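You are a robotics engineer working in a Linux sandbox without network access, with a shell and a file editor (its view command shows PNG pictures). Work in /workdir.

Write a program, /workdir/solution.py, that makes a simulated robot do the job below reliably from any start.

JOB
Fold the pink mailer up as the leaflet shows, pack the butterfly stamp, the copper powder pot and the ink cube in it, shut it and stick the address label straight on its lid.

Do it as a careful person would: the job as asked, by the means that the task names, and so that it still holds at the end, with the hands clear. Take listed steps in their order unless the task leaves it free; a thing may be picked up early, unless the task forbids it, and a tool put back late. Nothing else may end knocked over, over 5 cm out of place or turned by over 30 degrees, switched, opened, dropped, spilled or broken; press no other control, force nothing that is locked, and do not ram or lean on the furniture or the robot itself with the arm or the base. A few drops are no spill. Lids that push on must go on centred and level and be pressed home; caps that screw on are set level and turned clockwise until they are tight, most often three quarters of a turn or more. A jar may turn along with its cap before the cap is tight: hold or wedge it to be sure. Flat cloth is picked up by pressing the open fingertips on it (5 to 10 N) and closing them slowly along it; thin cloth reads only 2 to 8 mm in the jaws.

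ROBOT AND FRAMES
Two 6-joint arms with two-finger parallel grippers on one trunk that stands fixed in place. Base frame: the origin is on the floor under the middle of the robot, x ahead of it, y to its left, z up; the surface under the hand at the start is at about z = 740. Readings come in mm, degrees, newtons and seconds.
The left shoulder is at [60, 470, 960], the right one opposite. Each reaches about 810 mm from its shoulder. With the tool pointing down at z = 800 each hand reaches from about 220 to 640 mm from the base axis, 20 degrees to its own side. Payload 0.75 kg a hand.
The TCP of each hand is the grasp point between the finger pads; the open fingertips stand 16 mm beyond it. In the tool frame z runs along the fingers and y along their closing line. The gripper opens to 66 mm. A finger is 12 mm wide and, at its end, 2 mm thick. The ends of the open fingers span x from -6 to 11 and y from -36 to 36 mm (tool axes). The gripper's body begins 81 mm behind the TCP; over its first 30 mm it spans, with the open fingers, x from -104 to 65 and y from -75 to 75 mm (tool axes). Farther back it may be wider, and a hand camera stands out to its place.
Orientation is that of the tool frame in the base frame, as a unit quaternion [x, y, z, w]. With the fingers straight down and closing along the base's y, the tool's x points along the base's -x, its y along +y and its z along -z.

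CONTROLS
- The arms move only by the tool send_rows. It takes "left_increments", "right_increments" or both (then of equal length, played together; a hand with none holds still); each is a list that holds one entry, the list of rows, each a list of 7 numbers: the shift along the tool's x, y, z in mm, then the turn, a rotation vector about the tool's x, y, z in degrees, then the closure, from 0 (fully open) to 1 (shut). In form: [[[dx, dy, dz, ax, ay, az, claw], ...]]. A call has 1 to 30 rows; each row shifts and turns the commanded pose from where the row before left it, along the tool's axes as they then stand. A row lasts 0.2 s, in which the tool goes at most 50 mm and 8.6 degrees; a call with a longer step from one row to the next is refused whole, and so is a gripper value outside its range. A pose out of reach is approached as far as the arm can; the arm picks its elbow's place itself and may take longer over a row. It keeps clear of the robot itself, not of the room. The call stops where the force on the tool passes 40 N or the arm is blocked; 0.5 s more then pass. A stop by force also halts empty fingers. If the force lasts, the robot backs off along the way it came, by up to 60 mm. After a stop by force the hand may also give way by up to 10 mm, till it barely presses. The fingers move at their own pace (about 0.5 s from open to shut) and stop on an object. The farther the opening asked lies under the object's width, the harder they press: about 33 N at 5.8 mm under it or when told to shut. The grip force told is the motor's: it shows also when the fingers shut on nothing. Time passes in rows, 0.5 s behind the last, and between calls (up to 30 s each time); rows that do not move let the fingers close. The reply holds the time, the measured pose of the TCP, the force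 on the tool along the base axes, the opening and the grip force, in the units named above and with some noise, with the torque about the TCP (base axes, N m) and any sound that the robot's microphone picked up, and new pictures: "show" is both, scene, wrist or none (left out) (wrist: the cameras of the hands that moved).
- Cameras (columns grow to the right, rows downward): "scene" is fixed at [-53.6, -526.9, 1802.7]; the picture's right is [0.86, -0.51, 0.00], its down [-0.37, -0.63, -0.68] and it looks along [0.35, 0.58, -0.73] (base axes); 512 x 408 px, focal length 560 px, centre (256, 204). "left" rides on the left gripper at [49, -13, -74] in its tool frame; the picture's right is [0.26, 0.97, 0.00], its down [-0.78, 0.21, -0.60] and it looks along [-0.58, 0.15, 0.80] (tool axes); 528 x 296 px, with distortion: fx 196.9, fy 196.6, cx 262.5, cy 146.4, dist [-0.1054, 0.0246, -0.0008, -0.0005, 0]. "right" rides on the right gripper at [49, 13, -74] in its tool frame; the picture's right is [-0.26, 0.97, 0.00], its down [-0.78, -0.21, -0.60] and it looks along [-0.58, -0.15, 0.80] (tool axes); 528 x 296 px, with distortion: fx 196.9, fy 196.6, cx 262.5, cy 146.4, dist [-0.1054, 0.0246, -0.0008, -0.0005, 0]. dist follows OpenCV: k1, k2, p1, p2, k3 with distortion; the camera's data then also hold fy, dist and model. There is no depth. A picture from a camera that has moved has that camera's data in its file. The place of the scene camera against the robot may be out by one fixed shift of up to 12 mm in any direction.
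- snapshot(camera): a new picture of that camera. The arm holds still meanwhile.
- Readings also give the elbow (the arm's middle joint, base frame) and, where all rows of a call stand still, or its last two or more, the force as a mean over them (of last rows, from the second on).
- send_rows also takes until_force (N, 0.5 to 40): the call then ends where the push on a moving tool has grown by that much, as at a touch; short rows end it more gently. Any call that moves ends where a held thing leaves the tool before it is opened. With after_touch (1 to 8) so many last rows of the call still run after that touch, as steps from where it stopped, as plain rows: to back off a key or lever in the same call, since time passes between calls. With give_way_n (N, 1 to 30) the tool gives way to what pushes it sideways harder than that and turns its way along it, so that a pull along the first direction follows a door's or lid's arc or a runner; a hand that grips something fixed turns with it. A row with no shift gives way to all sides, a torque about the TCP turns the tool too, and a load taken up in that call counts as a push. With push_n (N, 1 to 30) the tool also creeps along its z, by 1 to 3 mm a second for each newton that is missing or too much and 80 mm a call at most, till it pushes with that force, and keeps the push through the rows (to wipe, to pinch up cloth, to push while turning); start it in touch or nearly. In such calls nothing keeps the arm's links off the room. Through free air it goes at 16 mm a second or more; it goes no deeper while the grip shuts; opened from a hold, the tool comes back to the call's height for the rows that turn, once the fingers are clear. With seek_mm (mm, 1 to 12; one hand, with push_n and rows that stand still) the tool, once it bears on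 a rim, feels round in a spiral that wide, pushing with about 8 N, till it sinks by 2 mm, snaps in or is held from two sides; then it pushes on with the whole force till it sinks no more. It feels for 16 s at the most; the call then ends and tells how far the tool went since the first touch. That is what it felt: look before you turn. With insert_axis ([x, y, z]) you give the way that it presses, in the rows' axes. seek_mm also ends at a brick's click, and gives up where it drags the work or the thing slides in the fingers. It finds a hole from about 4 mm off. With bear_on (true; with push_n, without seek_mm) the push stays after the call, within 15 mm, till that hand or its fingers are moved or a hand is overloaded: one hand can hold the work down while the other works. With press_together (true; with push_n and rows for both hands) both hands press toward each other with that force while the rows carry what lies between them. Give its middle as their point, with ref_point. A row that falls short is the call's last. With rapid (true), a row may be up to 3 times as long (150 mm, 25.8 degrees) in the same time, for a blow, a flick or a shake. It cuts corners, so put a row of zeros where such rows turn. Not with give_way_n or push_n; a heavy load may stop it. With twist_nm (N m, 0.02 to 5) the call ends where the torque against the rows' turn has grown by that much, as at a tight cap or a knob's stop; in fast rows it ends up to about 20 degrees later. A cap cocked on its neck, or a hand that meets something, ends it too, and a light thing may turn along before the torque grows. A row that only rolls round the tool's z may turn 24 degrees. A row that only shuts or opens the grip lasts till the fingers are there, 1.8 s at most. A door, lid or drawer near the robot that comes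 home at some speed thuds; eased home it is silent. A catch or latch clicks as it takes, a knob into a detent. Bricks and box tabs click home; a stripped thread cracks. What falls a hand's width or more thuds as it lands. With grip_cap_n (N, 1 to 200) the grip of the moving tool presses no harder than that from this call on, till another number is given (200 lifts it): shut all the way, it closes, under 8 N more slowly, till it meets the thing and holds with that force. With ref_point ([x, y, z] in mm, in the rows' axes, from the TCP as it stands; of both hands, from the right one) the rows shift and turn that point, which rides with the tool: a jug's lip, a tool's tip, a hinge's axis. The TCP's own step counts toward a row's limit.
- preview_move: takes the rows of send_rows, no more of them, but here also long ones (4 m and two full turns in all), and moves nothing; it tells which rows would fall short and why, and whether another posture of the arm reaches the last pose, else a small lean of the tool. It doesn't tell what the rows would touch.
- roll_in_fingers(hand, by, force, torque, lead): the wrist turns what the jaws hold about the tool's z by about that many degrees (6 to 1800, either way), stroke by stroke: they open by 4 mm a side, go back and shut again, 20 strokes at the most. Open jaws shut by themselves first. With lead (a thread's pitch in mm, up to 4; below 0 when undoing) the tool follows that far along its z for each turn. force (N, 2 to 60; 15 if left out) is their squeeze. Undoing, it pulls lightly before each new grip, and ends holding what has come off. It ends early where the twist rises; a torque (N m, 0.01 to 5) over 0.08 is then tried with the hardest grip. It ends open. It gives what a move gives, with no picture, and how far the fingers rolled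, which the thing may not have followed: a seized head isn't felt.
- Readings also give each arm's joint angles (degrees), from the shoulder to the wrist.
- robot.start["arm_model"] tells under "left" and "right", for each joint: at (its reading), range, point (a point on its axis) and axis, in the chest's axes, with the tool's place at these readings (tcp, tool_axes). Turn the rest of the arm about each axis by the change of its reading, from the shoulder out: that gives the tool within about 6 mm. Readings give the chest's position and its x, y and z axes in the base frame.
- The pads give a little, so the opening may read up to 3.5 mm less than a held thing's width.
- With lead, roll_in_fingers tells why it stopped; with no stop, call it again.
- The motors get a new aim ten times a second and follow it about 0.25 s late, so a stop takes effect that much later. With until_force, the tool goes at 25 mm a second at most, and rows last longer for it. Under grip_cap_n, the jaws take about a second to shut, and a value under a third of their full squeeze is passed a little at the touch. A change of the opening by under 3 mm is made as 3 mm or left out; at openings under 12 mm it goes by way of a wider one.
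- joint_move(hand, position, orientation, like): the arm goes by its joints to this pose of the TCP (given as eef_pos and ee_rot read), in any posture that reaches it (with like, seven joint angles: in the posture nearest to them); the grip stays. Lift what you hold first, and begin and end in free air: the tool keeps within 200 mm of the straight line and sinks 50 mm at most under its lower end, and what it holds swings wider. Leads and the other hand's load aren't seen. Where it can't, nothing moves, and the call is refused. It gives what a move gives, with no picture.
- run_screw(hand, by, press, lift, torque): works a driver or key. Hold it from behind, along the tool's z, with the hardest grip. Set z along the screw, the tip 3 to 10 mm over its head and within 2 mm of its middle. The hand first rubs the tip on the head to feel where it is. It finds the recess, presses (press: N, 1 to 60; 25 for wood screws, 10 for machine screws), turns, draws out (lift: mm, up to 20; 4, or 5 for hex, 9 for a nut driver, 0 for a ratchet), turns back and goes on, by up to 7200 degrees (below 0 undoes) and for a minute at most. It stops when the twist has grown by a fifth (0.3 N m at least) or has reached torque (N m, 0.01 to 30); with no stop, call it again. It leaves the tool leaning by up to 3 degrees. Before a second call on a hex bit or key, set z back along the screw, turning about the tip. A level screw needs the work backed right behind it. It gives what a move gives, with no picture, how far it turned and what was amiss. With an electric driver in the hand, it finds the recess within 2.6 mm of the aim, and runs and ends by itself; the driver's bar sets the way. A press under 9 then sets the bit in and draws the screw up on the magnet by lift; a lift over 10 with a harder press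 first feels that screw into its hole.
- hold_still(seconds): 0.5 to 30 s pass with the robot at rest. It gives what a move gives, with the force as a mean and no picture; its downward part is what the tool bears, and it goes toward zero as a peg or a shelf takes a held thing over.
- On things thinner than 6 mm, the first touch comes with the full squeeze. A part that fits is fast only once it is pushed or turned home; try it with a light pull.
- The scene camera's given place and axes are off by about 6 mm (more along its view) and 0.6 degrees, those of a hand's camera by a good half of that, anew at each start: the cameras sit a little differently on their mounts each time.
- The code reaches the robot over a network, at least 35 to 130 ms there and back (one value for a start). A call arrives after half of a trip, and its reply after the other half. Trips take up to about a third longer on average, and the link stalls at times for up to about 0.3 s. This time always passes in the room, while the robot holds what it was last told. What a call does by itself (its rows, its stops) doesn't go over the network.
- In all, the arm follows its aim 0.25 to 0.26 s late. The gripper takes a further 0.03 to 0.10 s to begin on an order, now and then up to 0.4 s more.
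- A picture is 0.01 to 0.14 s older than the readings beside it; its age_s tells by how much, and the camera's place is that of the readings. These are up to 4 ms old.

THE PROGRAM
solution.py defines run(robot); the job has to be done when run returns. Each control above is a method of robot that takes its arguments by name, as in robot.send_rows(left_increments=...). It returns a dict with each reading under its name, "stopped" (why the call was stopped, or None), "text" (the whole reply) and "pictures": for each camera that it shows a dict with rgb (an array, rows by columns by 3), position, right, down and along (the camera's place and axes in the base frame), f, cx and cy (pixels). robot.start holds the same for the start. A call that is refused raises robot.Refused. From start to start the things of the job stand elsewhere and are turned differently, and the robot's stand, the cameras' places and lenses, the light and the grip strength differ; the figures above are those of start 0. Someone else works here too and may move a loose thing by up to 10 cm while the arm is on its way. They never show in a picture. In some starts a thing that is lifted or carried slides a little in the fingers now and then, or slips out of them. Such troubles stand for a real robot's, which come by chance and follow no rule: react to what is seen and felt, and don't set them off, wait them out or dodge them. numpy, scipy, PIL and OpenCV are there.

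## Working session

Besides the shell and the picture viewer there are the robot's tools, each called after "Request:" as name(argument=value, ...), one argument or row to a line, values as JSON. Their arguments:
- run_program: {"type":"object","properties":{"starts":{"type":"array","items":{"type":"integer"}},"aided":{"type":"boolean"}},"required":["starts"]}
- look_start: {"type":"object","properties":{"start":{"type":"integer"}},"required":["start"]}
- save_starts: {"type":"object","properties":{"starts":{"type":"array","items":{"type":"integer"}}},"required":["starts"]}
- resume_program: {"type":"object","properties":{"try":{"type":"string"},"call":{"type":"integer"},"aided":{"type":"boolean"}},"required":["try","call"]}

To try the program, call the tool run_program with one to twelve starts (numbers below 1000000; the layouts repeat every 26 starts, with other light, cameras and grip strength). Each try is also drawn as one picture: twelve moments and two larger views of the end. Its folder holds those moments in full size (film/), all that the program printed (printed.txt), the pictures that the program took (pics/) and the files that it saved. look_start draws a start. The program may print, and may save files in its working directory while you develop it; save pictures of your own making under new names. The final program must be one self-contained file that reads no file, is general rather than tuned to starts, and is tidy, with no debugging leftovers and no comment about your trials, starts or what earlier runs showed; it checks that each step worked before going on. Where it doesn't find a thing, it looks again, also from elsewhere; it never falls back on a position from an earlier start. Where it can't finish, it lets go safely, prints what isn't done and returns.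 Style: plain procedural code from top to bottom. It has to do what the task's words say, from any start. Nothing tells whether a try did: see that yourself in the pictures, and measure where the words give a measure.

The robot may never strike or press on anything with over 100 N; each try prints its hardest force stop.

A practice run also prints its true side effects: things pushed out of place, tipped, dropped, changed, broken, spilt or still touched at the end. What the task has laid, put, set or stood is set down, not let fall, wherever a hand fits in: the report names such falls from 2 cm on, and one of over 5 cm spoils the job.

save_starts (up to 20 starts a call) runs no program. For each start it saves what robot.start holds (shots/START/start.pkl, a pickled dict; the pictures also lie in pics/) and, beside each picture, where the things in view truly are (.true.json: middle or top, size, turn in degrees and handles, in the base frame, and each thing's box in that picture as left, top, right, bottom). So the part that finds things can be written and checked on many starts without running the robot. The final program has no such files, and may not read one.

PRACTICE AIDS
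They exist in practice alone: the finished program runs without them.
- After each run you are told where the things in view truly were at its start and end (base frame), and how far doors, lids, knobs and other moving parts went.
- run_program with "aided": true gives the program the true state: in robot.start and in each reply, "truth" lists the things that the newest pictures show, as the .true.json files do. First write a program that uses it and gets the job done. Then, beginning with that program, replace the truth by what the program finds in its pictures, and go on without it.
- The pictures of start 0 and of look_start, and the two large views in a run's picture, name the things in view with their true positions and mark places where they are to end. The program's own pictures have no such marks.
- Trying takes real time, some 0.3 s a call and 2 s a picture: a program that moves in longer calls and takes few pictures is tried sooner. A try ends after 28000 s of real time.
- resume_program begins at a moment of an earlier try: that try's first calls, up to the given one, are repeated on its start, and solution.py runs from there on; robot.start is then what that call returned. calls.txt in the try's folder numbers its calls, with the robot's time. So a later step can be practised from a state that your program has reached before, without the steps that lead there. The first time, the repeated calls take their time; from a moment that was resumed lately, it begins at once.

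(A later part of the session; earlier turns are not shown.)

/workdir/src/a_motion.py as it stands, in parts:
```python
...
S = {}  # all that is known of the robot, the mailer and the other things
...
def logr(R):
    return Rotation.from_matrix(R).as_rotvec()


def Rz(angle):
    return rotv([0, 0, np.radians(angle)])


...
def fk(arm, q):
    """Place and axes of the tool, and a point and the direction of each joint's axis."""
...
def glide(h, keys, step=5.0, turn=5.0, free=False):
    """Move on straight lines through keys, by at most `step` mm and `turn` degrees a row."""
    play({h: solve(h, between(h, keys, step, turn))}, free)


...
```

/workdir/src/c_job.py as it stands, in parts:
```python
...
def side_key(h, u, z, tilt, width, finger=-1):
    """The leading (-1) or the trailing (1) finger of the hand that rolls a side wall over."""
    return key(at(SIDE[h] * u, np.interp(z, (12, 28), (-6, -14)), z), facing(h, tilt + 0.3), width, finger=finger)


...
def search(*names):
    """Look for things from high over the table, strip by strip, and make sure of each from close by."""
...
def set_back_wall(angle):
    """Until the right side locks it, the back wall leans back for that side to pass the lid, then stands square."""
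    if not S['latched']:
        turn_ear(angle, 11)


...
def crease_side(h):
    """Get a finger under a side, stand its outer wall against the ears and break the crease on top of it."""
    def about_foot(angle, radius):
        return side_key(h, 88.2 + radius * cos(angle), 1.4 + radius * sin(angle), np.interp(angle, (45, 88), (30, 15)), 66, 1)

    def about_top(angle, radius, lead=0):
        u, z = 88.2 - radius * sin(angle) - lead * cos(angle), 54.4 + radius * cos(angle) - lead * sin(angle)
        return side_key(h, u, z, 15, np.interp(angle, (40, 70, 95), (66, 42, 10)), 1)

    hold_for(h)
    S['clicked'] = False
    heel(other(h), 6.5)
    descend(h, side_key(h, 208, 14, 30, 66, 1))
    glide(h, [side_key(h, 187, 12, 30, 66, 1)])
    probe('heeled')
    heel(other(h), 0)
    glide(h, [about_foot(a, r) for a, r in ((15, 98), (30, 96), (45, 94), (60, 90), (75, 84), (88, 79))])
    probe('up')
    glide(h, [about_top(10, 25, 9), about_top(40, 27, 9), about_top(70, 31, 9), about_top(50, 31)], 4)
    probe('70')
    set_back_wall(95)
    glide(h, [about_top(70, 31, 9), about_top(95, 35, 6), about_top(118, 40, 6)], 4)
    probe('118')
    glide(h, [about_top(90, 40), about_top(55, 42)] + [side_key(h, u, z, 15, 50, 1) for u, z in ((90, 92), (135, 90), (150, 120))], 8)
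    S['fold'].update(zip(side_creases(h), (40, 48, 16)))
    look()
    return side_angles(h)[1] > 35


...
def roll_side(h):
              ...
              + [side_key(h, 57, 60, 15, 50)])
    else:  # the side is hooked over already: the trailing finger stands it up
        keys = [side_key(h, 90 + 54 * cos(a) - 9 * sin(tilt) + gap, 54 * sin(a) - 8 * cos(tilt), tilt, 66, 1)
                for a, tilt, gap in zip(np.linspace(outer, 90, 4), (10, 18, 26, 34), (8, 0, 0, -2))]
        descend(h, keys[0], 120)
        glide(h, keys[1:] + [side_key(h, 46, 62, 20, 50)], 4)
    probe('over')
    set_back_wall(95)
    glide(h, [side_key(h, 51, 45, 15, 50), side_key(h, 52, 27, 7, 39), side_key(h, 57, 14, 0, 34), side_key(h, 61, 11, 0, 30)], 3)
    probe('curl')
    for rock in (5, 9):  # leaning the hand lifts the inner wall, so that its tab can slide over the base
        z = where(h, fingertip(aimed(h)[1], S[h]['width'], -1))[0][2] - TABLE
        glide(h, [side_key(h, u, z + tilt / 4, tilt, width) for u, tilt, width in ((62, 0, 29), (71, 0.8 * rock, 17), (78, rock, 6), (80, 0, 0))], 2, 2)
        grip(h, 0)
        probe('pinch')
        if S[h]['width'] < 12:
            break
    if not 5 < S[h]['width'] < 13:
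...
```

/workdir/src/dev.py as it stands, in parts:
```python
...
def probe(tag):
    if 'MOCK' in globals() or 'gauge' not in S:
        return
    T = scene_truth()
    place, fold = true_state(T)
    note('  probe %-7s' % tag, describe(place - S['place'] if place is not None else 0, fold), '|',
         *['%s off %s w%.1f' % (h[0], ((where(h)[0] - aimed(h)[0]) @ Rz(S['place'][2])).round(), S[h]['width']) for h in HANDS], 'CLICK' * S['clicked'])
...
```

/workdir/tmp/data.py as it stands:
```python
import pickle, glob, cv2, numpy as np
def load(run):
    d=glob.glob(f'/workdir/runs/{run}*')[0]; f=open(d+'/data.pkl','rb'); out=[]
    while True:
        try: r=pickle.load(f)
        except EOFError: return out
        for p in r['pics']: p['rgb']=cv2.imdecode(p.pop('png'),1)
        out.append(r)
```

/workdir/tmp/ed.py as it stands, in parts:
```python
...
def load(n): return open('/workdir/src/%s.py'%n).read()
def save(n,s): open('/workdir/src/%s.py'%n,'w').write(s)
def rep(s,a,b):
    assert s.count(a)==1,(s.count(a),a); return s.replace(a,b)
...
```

```bash
cd /workdir && cat src/dev.py | head -200; cat mk.sh; ls runs | tail -30 | tr '\n' ' '
```

```text
# ================================================================ development hooks
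import pickle, sys, os, time
np.set_printoptions(precision=1, suppress=True, linewidth=200)
CK, UPTO, USE = None, None, set()
NAMES = {'front wall': 'front', 'back wall': 'back', 'tuck flap': 'tuck', 'lid': 'lid'}
for _h in HANDS:
    NAMES.update({_h + ' outer wall': _h + ' outer', _h + ' wall top': _h + ' top', _h + ' inner wall': _h + ' inner', _h + ' lid wing': _h + ' wing',
                  _h + ' front ear': _h + ' front ear', _h + ' back ear': _h + ' back ear'})
def short(n):
    for a, b in {'left ': 'L', 'right ': 'R', 'front ear': 'fe', 'back ear': 'be', 'front': 'F', 'back': 'B', 'outer': 'out', 'inner': 'in', 'base': 'T'}.items():
        n = n.replace(a, b)
    return n
def note(*a):
    if 'MOCK' not in globals():
        with open('notes.txt', 'a') as f:
            print('%4d' % S['robot'].n, *a, file=f)
def dump(name, rec):
    if 'MOCK' not in globals():
        with open(name, 'ab') as f:
            pickle.dump(rec, f)
def local(h, point=TIP):
    return ((where(h, point)[0] - at(0, 0, 0)) @ Rz(S['place'][2])).round(1)
def callers():
    f, names = sys._getframe(1), []
    while f:
        names.append('%s:%d' % (f.f_code.co_name, f.f_lineno) if f.f_back and f.f_back.f_code.co_name == 'counted' else f.f_code.co_name); f = f.f_back
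    return '<'.join(n for n in names[:names.index('counted')] if n not in ('take', 'play', 'send', 'g', 'check', 'send_rows', '<dictcomp>')) if 'counted' in names else ''
class Counter:
    def __init__(s, robot, n=0):
        s.robot, s.n, s.start, s.Refused, s.truth = robot, n, robot.start, robot.Refused, {}
    def __getattr__(s, k):
        f = getattr(s.robot, k)
        def g(*a, **kw):
            s.n += 1
            r = f(*a, **kw)
            if k == 'snapshot':
                s.truth = {t['name']: t for t in r.get('truth', [])}
            return r
        return g
_take = take
def take(reply):
    _take(reply)
    if 'cmd' in S['left'] and 'MOCK' not in globals():
        extra = [x for x in reply.get('text', '').split('\n') if not re.match(r'(left|right)[_ ]|t:|chest|truth|stops so far', x) and 'picture' not in x]
        if extra:
            note('TEXT', str(extra)[:200])
        rec = dict(n=S['robot'].n, t=reply['t'], by=callers())
        for h in HANDS:
            a = S[h]
            Y = Rz(S['place'][2]) if 'place' in S else np.eye(3)
            rec[h] = dict(q=a['q'].copy(), aim=a['aim'].copy(), press=a['press'], F=np.array(reply[h + '_wrist_force']) @ Y, w=a['width'],
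                          off=(where(h)[0] - aimed(h)[0]) @ Y, tip=local(h) if 'place' in S else where(h)[0])
        dump('log.pkl', rec)
    return reply
_view, PICS = view, []
def view(h):
    pic = _view(h)
    pic['truth'], pic['n'] = S['robot'].truth, S['robot'].n
    pic['others'] = {k: (S[k]['q'].copy(), S[k]['width']) for k in HANDS}
    PICS.append(pic)
    return pic
def gauge(p, yaw):
    """Truth frame -> calibrated frame."""
    a, b = S.get('gauge', (np.zeros(3), np.zeros(3)))
    d = Rz(b[2] - a[2]) @ [p[0] - a[0], p[1] - a[1], 0]
    return np.array([b[0] + d[0], b[1] + d[1], p[2]]), yaw + b[2] - a[2]
def true_state(T):
    fold = {NAMES[n[12:]]: t['now'] for n, t in T.items() if n[12:] in NAMES and 'now' in t}
    t = T.get('pink mailer')
    if t is None:
        return None, fold
    yaws = [t['yaw']]
    for n, k in (('right outer wall', 90), ('left outer wall', -90), ('front wall', 180), ('back wall', 0)):
        w = T.get('pink mailer ' + n)
        if w:
            a = np.degrees(np.arctan2(w['axis'][1], w['axis'][0])) + k
            yaws.append(t['yaw'] + (a - t['yaw'] + 90) % 180 - 90)
    yaw = np.mean(yaws)
    fold['base'] = t['tilt']
    p, yaw = gauge(np.array(t['centre']) - 51.5 * (1 - cos(t['tilt'])) * heading(yaw + 90), yaw)
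    return np.r_[p[:2], yaw], fold
def scene_truth():
    S['robot'].snapshot(camera='scene')
    return S['robot'].truth
def describe(place, fold):
    return '%s %s' % (np.round(place), ' '.join('%s=%.0f' % (short(n), a) for n, a in fold.items() if abs(a) > 1.5))
def packed_pic(pic):
    return dict({k: v for k, v in pic.items() if k not in ('rgb', 'rays')}, png=cv2.imencode('.png', pic['rgb'])[1])
def context():
    return dict(n=S['robot'].n, by=callers(), arms={h: {k: v for k, v in S[h].items()} for h in HANDS}, gauge=S.get('gauge'), place=np.copy(S.get('place')), fold=dict(S['fold']), seen=dict(S['seen']))
REAL = {k: globals().get(k) for k in ('locate', 'spot', 'match', 'find_blank', 'calibrate', 'confirmed')}
LAST = {}
def confirmed(views, x):
    LAST['hit'] = REAL['confirmed'](views, x)
    return LAST['hit']
def locate(hands):
    if 'MOCK' in globals():
        S['fold']['back'] = max(S['fold']['back'], 36 * (S['fold']['back'] > 31))
        return True
    PICS.clear()
    ctx, before = context(), S['place'].copy()
    ok = REAL['locate'](hands)
    pics = list(PICS)
    T = {}
    for p in pics:
        T.update(p['truth'])
    if T and any(n not in true_state(T)[1] for n in ['base'] + S['creases']):
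        T = dict(scene_truth(), **T)
    place, fold = true_state(T)
    dump('data.pkl', dict(ctx, kind='locate', creases=tuple(S['creases']), latched=list(S['latched']), pics=[packed_pic(p) for p in pics], T=T))
    err = (S['place'] - place) if place is not None else None
    note(describe(S['place'], fold or S['fold']), '| moved', (S['place'] - before).round(), 'err', err if err is None else np.r_[err[:2].round(), wrap(err[2])],
         *['%s~%.0f' % (short(n), S['fold'][n]) for n in S['creases'] if n not in fold or abs(fold[n] - S['fold'][n]) > 5],
         '' if LAST['hit'] > 0.8 else 'HIT %.2f' % LAST['hit'], '|', callers().split('<')[-1])
    return ok
def probe(tag):
    if 'MOCK' in globals() or 'gauge' not in S:
        return
    T = scene_truth()
    place, fold = true_state(T)
    note('  probe %-7s' % tag, describe(place - S['place'] if place is not None else 0, fold), '|',
         *['%s off %s w%.1f' % (h[0], ((where(h)[0] - aimed(h)[0]) @ Rz(S['place'][2])).round(), S[h]['width']) for h in HANDS], 'CLICK' * S['clicked'])
def true_thing(T, name):
    t = T[name]
    return gauge(np.array(t['centre']) + [0, 0, t['size'][2] / 2], t['yaw'])
def match(pic, name, middle, half):
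    if 'MOCK' in globals():
        return (1 * (half > 20),) + S['seen'].get(name, true_thing(S['first'], name))
    out = REAL['match'](pic, name, middle, half)
    dump('data.pkl', dict(context(), kind='match', name=name, middle=middle, half=half, out=out, pics=[packed_pic(pic)], T=pic['truth']))
    text = ''
    if name in pic['truth']:
        top, yaw = true_thing(pic['truth'], name)
        text = 'err %s %.0f tilt %.0f' % ((out[1] - top).round(), 0 if name == POT else wrap(out[2] - yaw), pic['truth'][name]['tilt'])
    note('match', name.split()[-1], half, '%.2f' % out[0], out[1].round(), '%.0f' % out[2], text, 'in box', ((out[1] - at(0, 0)) @ Rz(S['place'][2])).round(), '%.1f' % wrap(out[2] - S['place'][2]))
    return out
def find_blank():
    T = {t['name']: t for t in S['robot'].start.get('truth', [])}
    S.pop('gauge', None)
    if 'MOCK' in globals():
        S['first'], S['place'] = T, true_state(T)[0]
        return True
    PICS.clear()
    ok = REAL['find_blank']()
    for p in PICS:
        T.update(p['truth'])
    dump('data.pkl', dict(context(), kind='overview', pics=[packed_pic(p) for p in PICS], T=T))
    S['first'] = T
    note('blank', S['place'], 'true', true_state(T)[0], 'hit %.2f' % LAST['hit'])
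    return ok
def calibrate(pics):
    if 'MOCK' in globals():
        return True
    T = pics[-1]['truth'] if 'pink mailer' in pics[-1]['truth'] else S['first']
    dump('data.pkl', dict(context(), kind='survey', pics=[packed_pic(p) for p in pics], T=T))
    true = true_state(T)[0]
    ok = REAL['calibrate'](pics)
    if true is not None:
        S['gauge'] = true, S['place'].copy()
    note('gauge', None if true is None else S['place'] - true, 'chi', S.get('chi'), ok)
    return ok
_attempt = attempt
def run(robot):
    first, t0 = 0, time.time()
    if CK:
        import base64
        d = pickle.loads(base64.b64decode(CK))
        S.clear(); S.update(d['S']); first = d['k'] + 1
        S['robot'] = Counter(robot, d['n'])
    else:
        setup(Counter(robot))
    for k, (what, tries, S['creases'], act, *args) in list(enumerate(steps()))[first:]:
        count = [0]
        def counted(*a):
            count[0] += 1
            return act(*a)
        note('== %d %s' % (k, what))
        try:
            attempt(what, counted, *args, tries=tries)
        except Failed as e:
            print('FAILED step %d %s at call %d: %s' % (k, e, S['robot'].n, describe(S.get('place', 0), S['fold'])))
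            return
        if count[0] > 1 + (act in (turn_blank, fold_back_wall)):
            print('step %d (%s) took %d tries' % (k, what, count[0]))
        if 'MOCK' not in globals():
            keep = {a: v for a, v in S.items() if a not in ('robot', 'reply')}
            pickle.dump(dict(S=keep, k=k, n=S['robot'].n), open('ck_%02d.pkl' % k, 'wb'))
        if k == UPTO:
            break
    print('ended after step %d, call %d, %.0f s real' % (k, S['robot'].n, time.time() - t0))
#!/bin/bash
# mk.sh [upto] [checkpoint] : dev build
cd /workdir; cat src/a_motion.py src/b_vision.py src/c_job.py src/dev.py > solution.py
[ -n "$1" ] && echo "UPTO = $1" >> solution.py
if [ -n "$2" ]; then echo "CK = '$(base64 -w0 $2)'" >> solution.py; python3 -c "import pickle,sys; d=pickle.load(open('$2','rb')); print('resume at call', d['n'])"; fi
python3 -m py_compile solution.py
066_start16 066_start19 066_start22 066_start23 066_start7 067_start0 067_start1 067_start10 067_start16 067_start19 067_start22 067_start23 067_start3 068_start0 068_start13 068_start16 068_start19 068_start20 068_start3 068_start4 068_start9 069_start4 070_start4 071_start4 072_start0 072_start13 072_start16 072_start19 072_start3 072_start9 
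```

```bash
cd /workdir && cat > tmp/st1.py <<'E'
import glob,re,sys
for f in sorted(glob.glob('runs/0[5-9]*/notes.txt')):
    L=open(f).read().split('\n'); side=None; top=None; last=None; k=0
    for i,l in enumerate(L):
        m=re.search(r'== \d+ (crease|roll|latch) the (\w+) side',l)
        if m: side=m.group(2)[0].upper()
        def g(l,n):
            m=re.search(side+n+r'=(-?\d+)',l); return int(m.group(1)) if m else -1
        if side and 'probe 118' in l: top=(g(l,'top'),g(l,'in')); k=0
        if side and 'probe curl' in l: curl=(g(l,'top'),g(l,'in'))
        if side and 'probe pinch' in l: last=l
        if side and 'probe free' in l and last:
            k+=1
            w=re.findall(r'w([\d.]+)',last)
            if k==1: print(f.split('/')[1],side,'118:',top,'curl',curl,'pinch',g(last,'out'),g(last,'top'),g(last,'in'),w[side=='R'],'free',g(l,'out'),g(l,'top'),g(l,'in'),'CLICK'*('CLICK' in l), 'BAD'*(g(l,'out')<80))
            last=None
E
python3 tmp/st1.py | tail -75
```

```text
062_start14 L 118: (88, 24) curl (99, 58) pinch 89 90 73 21.3 free 88 86 48  
063_start14 L 118: (96, 36) curl (98, 55) pinch 90 73 107 8.4 free 90 77 102  
063_start14 R 118: (99, 36) curl (98, 57) pinch 90 75 106 8.1 free 90 78 101  
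063_start16 L 118: (99, 36) curl (99, 17) pinch 55 85 24 0.0 free 64 71 20  BAD
063_start7 L 118: (85, 50) curl (96, 59) pinch 90 74 106 8.4 free 90 75 104  
065_start0 R 118: (98, 31) curl (98, 55) pinch 90 72 108 8.1 free 90 77 102  
065_start0 L 118: (88, 49) curl (98, 59) pinch 90 73 108 8.5 free 90 75 104  
065_start14 R 118: (89, 45) curl (90, 67) pinch 90 73 107 8.7 free 90 75 104  
065_start15 R 118: (98, 33) curl (88, 68) pinch 90 74 107 8.7 free 90 74 105  
065_start15 L 118: (99, 35) curl (99, 55) pinch 90 74 107 8.4 free 90 78 101  
065_start16 R 118: (89, 46) curl (97, 59) pinch 90 73 107 8.6 free 90 75 104  
065_start16 L 118: (99, 34) curl (98, 59) pinch 90 75 106 8.1 free 90 80 99 CLICK 
065_start2 R 118: (95, 39) curl (96, 60) pinch 90 72 108 8.5 free 90 75 104  
065_start2 L 118: (98, 36) curl (99, 56) pinch 90 73 108 8.1 free 90 77 102  
065_start5 R 118: (99, 34) curl (98, 57) pinch 90 72 109 8.2 free 90 75 104  
065_start5 L 118: (100, 34) curl (99, 56) pinch 90 74 106 8.2 free 90 78 101  
065_start8 R 118: (99, 35) curl (90, 67) pinch 90 73 108 8.7 free 90 76 103  
065_start8 L 118: (100, 35) curl (98, 56) pinch 90 74 107 8.7 free 90 78 102  
066_start10 R 118: (93, 41) curl (96, 59) pinch 90 74 107 8.6 free 90 76 103  
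066_start14 R 118: (98, 37) curl (98, 57) pinch 90 74 106 8.7 free 90 77 102  
066_start14 L 118: (98, 36) curl (98, 57) pinch 90 75 105 8.1 free 90 78 101  
066_start16 R 118: (99, 33) curl (98, 56) pinch 90 72 108 8.1 free 90 75 104  
066_start19 R 118: (91, 45) curl (79, 75) pinch 90 72 108 8.6 free 90 73 106  
066_start22 R 118: (82, 56) curl (8, 106) pinch 90 38 124 10.8 free 66 27 77  BAD
066_start23 R 118: (99, 37) curl (98, 58) pinch 90 70 110 8.2 free 90 76 103  
066_start7 R 118: (94, 42) curl (97, 59) pinch 90 75 105 8.4 free 90 81 98 CLICK 
066_start7 L 118: (98, 35) curl (98, 56) pinch 90 73 107 8.4 free 90 77 102  
067_start0 R 118: (89, 46) curl (73, 83) pinch 90 70 110 8.1 free 50 49 65  BAD
067_start1 R 118: (98, 35) curl (99, 55) pinch 90 75 106 8.1 free 90 80 99 CLICK 
067_start1 L 118: (99, 36) curl (98, 57) pinch 90 74 106 8.4 free 90 78 102  
067_start10 R 118: (99, 34) curl (94, 62) pinch 90 74 106 8.4 free 90 76 103  
067_start10 L 118: (100, 34) curl (98, 57) pinch 90 75 105 8.4 free 90 78 101  
067_start16 R 118: (99, 33) curl (98, 56) pinch 90 74 107 8.1 free 90 73 106  
067_start16 L 118: (100, 34) curl (98, 57) pinch 90 74 106 8.1 free 90 80 99 CLICK 
067_start19 R 118: (74, 58) curl (70, 85) pinch 90 69 111 8.6 free 62 43 67  BAD
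067_start22 R 118: (86, 47) curl (83, 73) pinch 90 70 110 8.1 free 90 72 106  
067_start22 L 118: (100, 34) curl (98, 54) pinch 90 74 106 8.4 free 90 78 101  
067_start23 R 118: (99, 34) curl (99, 53) pinch 90 73 108 8.2 free 90 74 105  
067_start23 L 118: (99, 35) curl (98, 56) pinch 90 74 106 8.2 free 90 78 101  
067_start3 R 118: (91, 45) curl (78, 82) pinch 90 70 111 8.6 free 51 50 65  BAD
068_start20 R 118: (98, 35) curl (99, 56) pinch 90 74 106 8.5 free 90 78 101  
068_start20 L 118: (100, 34) curl (98, 56) pinch 90 74 106 8.2 free 90 78 101  
068_start3 R 118: (72, 65) curl (94, 60) pinch 90 74 106 8.2 free 90 76 103  
068_start3 L 118: (99, 36) curl (98, 57) pinch 90 72 108 8.5 free 90 78 101  
072_start0 R 118: (66, 71) curl (61, 96) pinch 90 70 110 8.5 free 51 45 64  BAD
072_start13 R 118: (98, 36) curl (98, 56) pinch 90 74 107 8.2 free 90 75 104  
072_start13 L 118: (99, 36) curl (99, 55) pinch 90 74 107 8.2 free 90 78 101  
072_start16 R 118: (81, 54) curl (77, 79) pinch 90 71 109 8.1 free 90 72 106  
072_start16 L 118: (99, 34) curl (98, 56) pinch 90 74 106 8.1 free 90 79 100  
072_start19 R 118: (77, 59) curl (68, 89) pinch 90 69 111 8.3 free 58 46 66  BAD
072_start3 R 118: (99, 36) curl (98, 60) pinch 90 73 107 8.2 free 90 81 98 CLICK 
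072_start3 L 118: (100, 35) curl (98, 61) pinch 90 74 106 8.5 free 90 78 101  
072_start9 R 118: (82, 53) curl (78, 78) pinch 90 70 110 8.4 free 52 45 65  BAD
072_start9 L 118: (100, 34) curl (98, 56) pinch 90 74 106 8.4 free 90 78 101  
```

```bash
cd /workdir && cat tmp/log.py; python3 tmp/log.py 072_start0 342 356 right; python3 tmp/log.py 072_start13 347 361 right
```

```text
import pickle,sys,glob,numpy as np
d=glob.glob(f'/workdir/runs/{sys.argv[1]}*')[0]
f=open(d+'/log.pkl','rb'); a,b=int(sys.argv[2]),int(sys.argv[3]); hs=sys.argv[4:] or ['left','right']
def s(v): return '%4.0f %4.0f %4.0f'%tuple(v)
while True:
    try: r=pickle.load(f)
    except EOFError: break
    if a<=r['n']<=b: print(r['n'],*['| %s %s off %s P%2.0f F %s w%2.0f'%(h[0],s(r[h]['tip']),s(r[h]['off']),r[h]['press'],s(r[h]['F']),r[h]['w']) for h in hs],'<'.join(r['by'].split('<')[-2:]))
342 | r   80   -8   17 off    1    1   -0 P 0 F   24   -8    5 w 8 glide<roll_side:1682
343 | r   80   -8   18 off    0    1    0 P 0 F   24   -8    5 w 8 grip<roll_side:1683
345 | r   80   -8   17 off    0    1    0 P 0 F   21   -7    5 w 8 press_side<roll_side:1689
346 | r   81   -8   16 off    0   -1   -1 P10 F   -5    0   19 w 8 press_side<roll_side:1689
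347 | r   81   -8   16 off    1   -1   -1 P18 F    5   -2   25 w 8 press_side<roll_side:1689
348 | r   80   -8   16 off   -0    1    0 P 0 F    6   -3   -4 w 8 press_side<roll_side:1689
349 | r   80   -6   18 off   -1    2    2 P 0 F    2   -1   -3 w33 press_side<roll_side:1689
350 | r   81   -7   72 off    0    1   -3 P 0 F    1   -0   -6 w33 press_side<roll_side:1689
352 | r   77  -14   74 off   -2    2    5 P 0 F   13   -2    2 w 5 press_side<roll_side:1689
353 | r   82  -16   67 off    3   -0   -2 P 0 F   -5    4    3 w 5 press_side<roll_side:1689
354 | r   77  -16   71 off   -2    0    2 P 0 F   18   -7    2 w 5 press_side<roll_side:1689
355 | r   78  -18   60 off   -1   -2    3 P13 F    2   -3   24 w 6 press_side<roll_side:1689
356 | r   78  -18   60 off   -0   -2    3 P22 F   10   -4   32 w 5 press_side<roll_side:1689
347 | r   82   -6   15 off    2    2   -0 P 0 F   18   -7    8 w 8 glide<roll_side:1682
348 | r   82   -6   15 off    1    1   -0 P 0 F   17   -6    7 w 8 grip<roll_side:1683
350 | r   82   -6   15 off    1    2   -0 P 0 F   17   -5    7 w 8 press_side<roll_side:1689
351 | r   81   -6   15 off   -0   -0    0 P10 F   -6    1   18 w 8 press_side<roll_side:1689
352 | r   81   -6   15 off   -0   -0   -0 P18 F   -4    0   27 w 9 press_side<roll_side:1689
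353 | r   82   -6   16 off    0    1    1 P 0 F   -2   -1   -3 w 9 press_side<roll_side:1689
354 | r   81   -5   17 off   -0    1    1 P 0 F   -3    0   -4 w33 press_side<roll_side:1689
355 | r   82   -5   70 off    1    2   -5 P 0 F   -0    0   -7 w33 press_side<roll_side:1689
357 | r   81  -18   68 off    1   -2   -1 P 0 F  -13    6   -3 w 5 press_side<roll_side:1689
358 | r   80  -14   71 off   -0    2    2 P 0 F   11   -6    0 w 5 press_side<roll_side:1689
359 | r   80  -17   69 off    0   -1    0 P 0 F    2   -1    2 w 5 press_side<roll_side:1689
360 | r   80  -18   58 off    0   -2    1 P13 F    6   -4   20 w 6 press_side<roll_side:1689
361 | r   80  -18   58 off   -0   -3    1 P22 F    4   -3   30 w 6 press_side<roll_side:1689
```

```bash
cd /workdir && cat tmp/vlib.py | head -40; python3 tmp/log.py 072_start0 315 325; python3 tmp/log.py 072_start13 322 332; ls runs/072_start0/pics | sed -n 60,90p | tr '\n' ' '
```

```text
import sys, pickle, glob, time, numpy as np, cv2
sys.path.insert(0,'/workdir/tmp')
from data import load as load_run
G={'__name__':'sol'}
src=''.join(open('/workdir/src/%s.py'%n).read() for n in ('a_motion','b_vision','c_job','dev'))
exec(compile(src,'sol','exec'),G)
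globals().update({k:v for k,v in G.items() if not k.startswith('__')})
def enter(r):
    S.clear(); S.update(r['arms']); S.update(place=np.array(r['place']),fold=dict(r['fold']),seen=dict(r['seen']))
    if r['gauge'] is not None: S['gauge']=r['gauge']
def truths(D):
    """best guess of the true place and fold at each locate record"""
    out={}; last={}
    for i,r in enumerate(D):
        if r['kind']!='locate': continue
        enter(r); place,fold=true_state(r['T'])
        out[i]=(place if place is not None else r['place'], dict(r['fold'],**fold), set(fold))
    return out
def mont(items,cols,out,sc=1):
    ims=[]
    for t,im in items:
        im=np.ascontiguousarray(im[...,::-1]); im=cv2.resize(im,None,fx=sc,fy=sc,interpolation=cv2.INTER_AREA if sc<1 else cv2.INTER_NEAREST); cv2.putText(im,t,(4,14),0,0.5,(0,255,255),1); ims.append(im)
    H=max(i.shape[0] for i in ims);W=max(i.shape[1] for i in ims)
    ims=[cv2.copyMakeBorder(i,0,H-i.shape[0],0,W-i.shape[1],0) for i in ims]
    while len(ims)%cols: ims.append(ims[0]*0)
    cv2.imwrite(out,np.vstack([np.hstack(ims[i:i+cols]) for i in range(0,len(ims),cols)]))
RUNS=sorted(d.split('/')[-2] for d in glob.glob('/workdir/runs/*/data.pkl'))
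315 | l  -84   37   30 off    1   -1    1 P11 F   -9   -8   16 w 2 | r  158  -10   28 off   -1   -0    0 P 0 F    8   -6    2 w66 heel<crease_side:1631
316 | l  -84   38   29 off    1   -0    1 P11 F   -6   -7   15 w 2 | r   80  -16   91 off   21    2    3 P 0 F   13   -5    1 w66 glide<crease_side:1632
317 | l  -84   38   29 off    1    0    1 P11 F   -5   -7   14 w 2 | r   61  -16   85 off    2    2   -3 P 0 F   16   -5    2 w66 glide<crease_side:1632
319 | l  -84   38   29 off    1    0    1 P11 F   -5   -6   15 w 2 | r   41  -15   76 off    5    3   -5 P 0 F   -1    1   -4 w58 glide<crease_side:1634
321 | l  -84   34   27 off    1    2    2 P11 F    2    6   14 w 2 | r   40  -15   77 off    4    3   -4 P 0 F   -2    2   -4 w58 set_back_wall<crease_side:1636
322 | l  -84   34   27 off    1    2    2 P11 F    1    6   13 w 2 | r   48  -12   39 off   -3    3    8 P 0 F   -9    2    9 w10 glide<crease_side:1637
324 | l  -84   34   27 off    1    1    2 P11 F    1    5   14 w 2 | r  128  -16  124 off    3    2   -2 P 0 F  -12    6   -4 w50 glide<crease_side:1639
325 | l  -84   34   27 off    1    1    2 P11 F    1    3   14 w 2 | r  151  -80  198 off    1    1   -2 P 0 F   -0   -2   -6 w66 look<crease_side:1641
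322 | l  -87   39   26 off   -3   -2   -3 P11 F  -11   -9   13 w 2 | r  158  -11   26 off   -0   -1   -2 P 0 F    5   -4    4 w66 heel<crease_side:1631
323 | l  -87   40   26 off   -3   -1   -2 P11 F   -5   -3   10 w 2 | r   79  -22   87 off   20   -4   -1 P 0 F   11   -5    1 w66 glide<crease_side:1632
324 | l  -87   40   26 off   -3   -1   -2 P11 F   -6   -3   12 w 2 | r   61  -23   81 off    2   -5   -7 P 0 F   11   -5    2 w66 glide<crease_side:1632
326 | l  -86   40   26 off   -2   -1   -2 P11 F   -4   -2   12 w 2 | r   38  -22   73 off    2   -4   -8 P 0 F   -3    3   -3 w58 glide<crease_side:1634
328 | l  -87   37   24 off   -3    2   -1 P11 F    1    3   12 w 2 | r   38  -22   74 off    1   -4   -7 P 0 F   -3    3   -4 w58 set_back_wall<crease_side:1636
329 | l  -87   37   24 off   -3    1   -1 P11 F    1    3   11 w 2 | r   46  -19   36 off   -5   -4    5 P 0 F   -4    0   10 w10 glide<crease_side:1637
331 | l  -87   36   24 off   -3    1   -1 P11 F    1    3   11 w 2 | r  126  -22  118 off   -0   -4   -8 P 0 F   -9    6   -4 w50 glide<crease_side:1639
332 | l  -86   36   24 off   -2    1   -1 P11 F   -0    3   11 w 2 | r  142  -91  196 off   -4   -5   -4 P 0 F   -2    1   -5 w66 look<crease_side:1641
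107_left.png 108_right.json 108_right.png 118_left.json 118_left.png 132_left.json 132_left.png 141_right.json 141_right.png 154_right.json 154_right.png 163_left.json 163_left.png 181_left.json 181_left.png 190_left.json 190_left.png 206_left.json 206_left.png 207_left.json 207_left.png 218_right.json 218_right.png 219_scene.json 219_scene.png 240_right.json 240_right.png 247_right.json 247_right.png 248_scene.json 248_scene.png 
```

```bash
cd /workdir && cat > tmp/v1.py <<'E'
import sys,cv2,glob,json,numpy as np,pickle
sys.path.insert(0,'tmp')
from vlib import *
def logs(run):
    f=open('runs/%s/log.pkl'%run,'rb');out={}
    while True:
        try: r=pickle.load(f); out[r['n']]=r
        except EOFError: return out
for run in sorted(glob.glob('runs/06[5-8]*')+glob.glob('runs/072*')):
    run=run.split('/')[1]
    if not os.path.exists('runs/%s/ck_13.pkl'%run): continue
    S.clear(); S.update(pickle.load(open('runs/%s/ck_13.pkl'%run,'rb'))['S'])
    L=logs(run); N=open('runs/%s/notes.txt'%run).read().split('\n')
    l=[x for x in N if 'probe 118' in x]
    if not l or 'Rtop' not in l[0]: continue
    l=l[0]; n=int(l.split()[0])-1
    r=L[n]; e=S['ear']
    R=fk(S['left'],r['left']['q']+S['left']['zero'])[1]
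    B=e['wall']+np.degrees(logr(R@e['key'][1].T)@e['axis'])
    Rr=fk(S['right'],r['right']['q']+S['right']['zero'])[1]; z=Rr[:,2]@Rz(S['place'][2])
    g=lambda k:(re.search(k+r'=(-?\d+)',l) or [0,'--'])[1]
    print(run,'top',g('Rtop'),'in',g('Rin'),'out',g('Rout'),'F',g(' F'),'B',g(' B'),'Bhand %.0f'%B,'place',S['place'].round(),'tip',r['right']['tip'].round(),'tilt %.0f'%np.degrees(np.arctan2(-z[0],-z[2])), 'F',r['right']['F'].round())
E
python3 tmp/v1.py
```

```text
Traceback (most recent call last):
  File "/workdir/tmp/v1.py", line 17, in <module>
    r=L[n]; e=S['ear']
              ~^^^^^^^
KeyError: 'ear'
```

```bash
cd /workdir && sed -i "s/    L=logs(run); N=/    if 'ear' not in S: continue\n    L=logs(run); N=/" tmp/v1.py && python3 tmp/v1.py
```

```text
067_start0 top 89 in 46 out 88 F 84 B -- Bhand 95 place [390. 149. -89.] tip [48. -8. 41.] tilt 18 F [-7.  1.  8.]
067_start1 top 98 in 35 out 89 F 91 B -- Bhand 95 place [409.  55. -90.] tip [ 47. -13.  38.] tilt 20 F [-3.  1.  6.]
067_start10 top 99 in 34 out 90 F 89 B -- Bhand 94 place [397.  48. -90.] tip [ 46. -14.  38.] tilt 19 F [-3.  1.  6.]
067_start16 top 99 in 33 out 90 F 89 B -- Bhand 95 place [403.  54. -89.] tip [ 45. -15.  37.] tilt 19 F [-4.  1. 10.]
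067_start19 top 74 in 58 out 90 F 84 B -- Bhand 94 place [361. 155. -94.] tip [ 46. -11.  42.] tilt 21 F [-7.  1.  9.]
067_start22 top 86 in 47 out 90 F 82 B -- Bhand 94 place [419. 124. -88.] tip [ 45. -10.  39.] tilt 20 F [-4.  2.  5.]
067_start23 top 99 in 34 out 90 F 89 B -- Bhand 95 place [359.   4. -90.] tip [ 46. -17.  36.] tilt 19 F [-2. -1. 11.]
067_start3 top 91 in 45 out 88 F 83 B -- Bhand 95 place [398.  87. -89.] tip [ 47. -12.  39.] tilt 19 F [-5.  1.  8.]
068_start20 top 98 in 35 out 89 F 88 B -- Bhand 95 place [386.  43. -88.] tip [ 47. -10.  38.] tilt 19 F [-5.  0.  8.]
068_start3 top 72 in 65 out 85 F 90 B -- Bhand 95 place [395.  79. -90.] tip [ 47. -11.  39.] tilt 19 F [-3. -0.  7.]
072_start0 top 66 in 71 out 85 F 91 B -- Bhand 96 place [393. 147. -91.] tip [ 48. -12.  39.] tilt 19 F [-9.  2.  9.]
072_start13 top 98 in 36 out 88 F 88 B -- Bhand 95 place [389.  67. -90.] tip [ 46. -19.  36.] tilt 20 F [-4.  0. 10.]
072_start16 top 81 in 54 out 87 F 90 B -- Bhand 95 place [398.  52. -91.] tip [ 45. -14.  38.] tilt 20 F [-4.  0.  8.]
072_start19 top 77 in 59 out 86 F 90 B -- Bhand 95 place [379. 151. -90.] tip [ 46. -12.  39.] tilt 20 F [-4.  1. 11.]
072_start3 top 99 in 36 out 88 F 88 B -- Bhand 95 place [390.  77. -90.] tip [ 45. -16.  37.] tilt 20 F [-0. -1.  8.]
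072_start9 top 82 in 53 out 88 F 92 B -- Bhand 96 place [379.  40. -91.] tip [ 47. -12.  40.] tilt 20 F [-2. -1. 12.]
```

```bash
cd /workdir && cp -r src tmp/src_072 && cat > tmp/e73.py <<'E'
from ed import *
s=load('c_job')
s=rep(s,"""    glide(h, [about_top(10, 25, 9), about_top(40, 27, 9), about_top(70, 31, 9), about_top(50, 31)], 4)
    probe('70')
    set_back_wall(95)
    glide(h, [about_top(70, 31, 9), about_top(95, 35, 6), about_top(118, 40, 6)], 4)
    probe('118')
    glide(h, [about_top(90, 40), about_top(55, 42)]""","""    glide(h, [about_top(10, 25, 9), about_top(40, 25, 9), about_top(65, 25, 9), about_top(50, 25)], 4)
    probe('70')
    set_back_wall(95)
    glide(h, [about_top(62, 27, 9), about_top(76, 42, 9)], 4)
    probe('76')
    glide(h, [about_top(95, 45, 6), about_top(112, 46, 5)], 4)
    probe('118')
    glide(h, [about_top(90, 43), about_top(55, 42)]""")
s=rep(s,"""    glide(h, [side_key(h, 51, 45, 15, 50), side_key(h, 52, 27, 7, 39), side_key(h, 57, 14, 0, 34), side_key(h, 61, 11, 0, 30)], 3)
""","""    glide(h, [side_key(h, 52, 58, 20, 36), side_key(h, 49, 45, 15, 37)], 3)
    probe('backed')
    glide(h, [side_key(h, 51, 27, 7, 37), side_key(h, 57, 14, 0, 34), side_key(h, 61, 11, 0, 30)], 3)
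""")
save('c_job',s)
E
cat tmp/ed.py; cd tmp && python3 e73.py && cd .. && ./mk.sh 15 runs/072_start0/ck_12.pkl
```

```text
import re
def load(n): return open('/workdir/src/%s.py'%n).read()
def save(n,s): open('/workdir/src/%s.py'%n,'w').write(s)
def rep(s,a,b):
    assert s.count(a)==1,(s.count(a),a); return s.replace(a,b)
def fn(s,name,new):
    """replace a top-level function"""
    m=re.search(r'^def %s\(.*?(?=^\S|\Z)'%name,s[:],re.S|re.M) 
    i=s.index('def %s('%name) if s.startswith('def %s('%name) else s.index('\ndef %s('%name)+1
    m=re.compile(r'^\S',re.M).search(s,s.index('\n',i)+1); j=m.start() if m else len(s)
    return s[:i]+(new.strip('\n')+'\n\n\n' if new.strip() else '')+s[j:]
resume at call 296
```

Request:
resume_program(
  try="072_start0",
  call=296,
  aided=true,
)

```text
start 0: the program ran to its end; ended at 747 s after 72 calls; force stops 1, the hardest at 40 N; side effects: none; picture: runs/073_start0/film.png
truly, at the start (base frame, mm): pink mailer middle [328.0, 163.0, 741.0], turned -86.0 degrees; butterfly stamp middle [546.0, 392.0, 752.0], turned 32.0 degrees; pink mailer inside top [332.0, 163.0, 743.0], turned -86.0 degrees; copper powder pot middle [277.0, 418.0, 758.0], turned -10.0 degrees; ink cube middle [353.0, 412.0, 750.0], turned 131.0 degrees; address label middle [466.0, -140.0, 815.0], turned -53.0 degrees; pink mailer left inner wall middle [316.0, 336.0, 741.0], turned to -0.0 degrees (shut 90.0, open 0.0); pink mailer left wall top middle [318.0, 307.0, 741.0], turned to -0.0 degrees (shut 90.0, open 0.0); pink mailer left back ear middle [397.0, 275.0, 741.0], turned to 0.0 degrees (shut 90.0, open 0.0); pink mailer left outer wall middle [320.0, 278.0, 741.0], turned to -0.0 degrees (shut 90.0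, open 0.0); pink mailer right inner wall middle [340.0, -11.0, 741.0], turned to -0.0 degrees (shut 90.0, open 0.0); pink mailer right wall top middle [338.0, 18.0, 741.0], turned to -0.0 degrees (shut 90.0, open 0.0); pink mailer right front ear middle [259.0, 51.0, 741.0], turned to -0.0 degrees (shut 90.0, open 0.0); pink mailer right outer wall middle [336.0, 48.0, 741.0], turned to -0.0 degrees (shut 90.0, open 0.0); pink mailer left lid wing middle [476.0, 270.0, 741.0], turned to 0.0 degrees (shut 90.0, open 0.0); pink mailer left front ear middle [244.0, 265.0, 741.0], turned to -0.0 degrees (shut 90.0, open 0.0)
truly, at the end (base frame, mm): pink mailer middle [393.0, 144.0, 741.0], turned -93.0 degrees; butterfly stamp middle [546.0, 392.0, 752.0], turned 32.0 degrees; pink mailer inside top [397.0, 143.0, 743.0], turned -93.0 degrees; copper powder pot middle [277.0, 418.0, 758.0], turned -10.0 degrees; ink cube middle [353.0, 412.0, 750.0], turned 131.0 degrees; address label middle [466.0, -140.0, 815.0], turned -53.0 degrees; pink mailer right lid wing middle [441.0, 45.0, 845.0], turned to -1.4 degrees (shut 90.0, open 0.0); pink mailer left lid wing middle [449.0, 237.0, 845.0], turned to 0.0 degrees (shut 90.0, open 0.0); pink mailer right wall top middle [389.0, 58.0, 795.0], turned to 85.6 degrees (shut 90.0, open 0.0); pink mailer tuck flap middle [446.0, 141.0, 917.0], turned to -0.0 degrees (shut 90.0, open 0.0); pink mailer left front ear middle [368.0, 230.0, 767.0], turned to 89.7 degrees (shut 90.0, open 0.0); pink mailer right outer wall middle [389.0, 55.0, 768.0], turned to 89.5 degrees (shut 90.0, open 0.0); pink mailer right back ear middle [418.0, 57.0, 767.0], turned to 89.4 degrees (shut 90.0, open 0.0); pink mailer lid middle [445.0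, 141.0, 844.0], turned to -1.1 degrees (shut 90.0, open 0.0); pink mailer left wall top middle [400.0, 288.0, 742.0], turned to 0.1 degrees (shut 90.0, open 0.0); pink mailer left back ear middle [426.0, 227.0, 767.0], turned to 91.2 degrees (shut 90.0, open 0.0)
truly, parts that move: pink mailer left inner wall turns from 90 (shut) to 0 (open) degrees: -0 at the start, -0.1 to -0 on the way, -0.1 at the end; pink mailer left wall top turns from 90 (shut) to 0 (open) degrees: -0 at the start, -0 to 0.2 on the way, 0.1 at the end; pink mailer left back ear turns from 90 (shut) to 0 (open) degrees: 0 at the start, 0 to 172 on the way, 91.2 at the end; pink mailer left outer wall turns from 90 (shut) to 0 (open) degrees: -0 at the start, -0 to 6.3 on the way, 0.7 at the end; pink mailer right inner wall turns from 90 (shut) to 0 (open) degrees: -0 at the start, -0 to 108.3 on the way, 93.6 at the end; pink mailer right wall top turns from 90 (shut) to 0 (open) degrees: -0 at the start, -0 to 85.6 on the way, 85.6 at the end; pink mailer right front ear turns from 90 (shut) to 0 (open) degrees: -0 at the start, -74.9 to 169.3 on the way, 89.4 at the end; pink mailer right outer wall turns from 90 (shut) to 0 (open) degrees: -0 at the start, -0 to 90.6 on the way, 89.5 at the end
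ended after step 15, call 368, 240 s real
```

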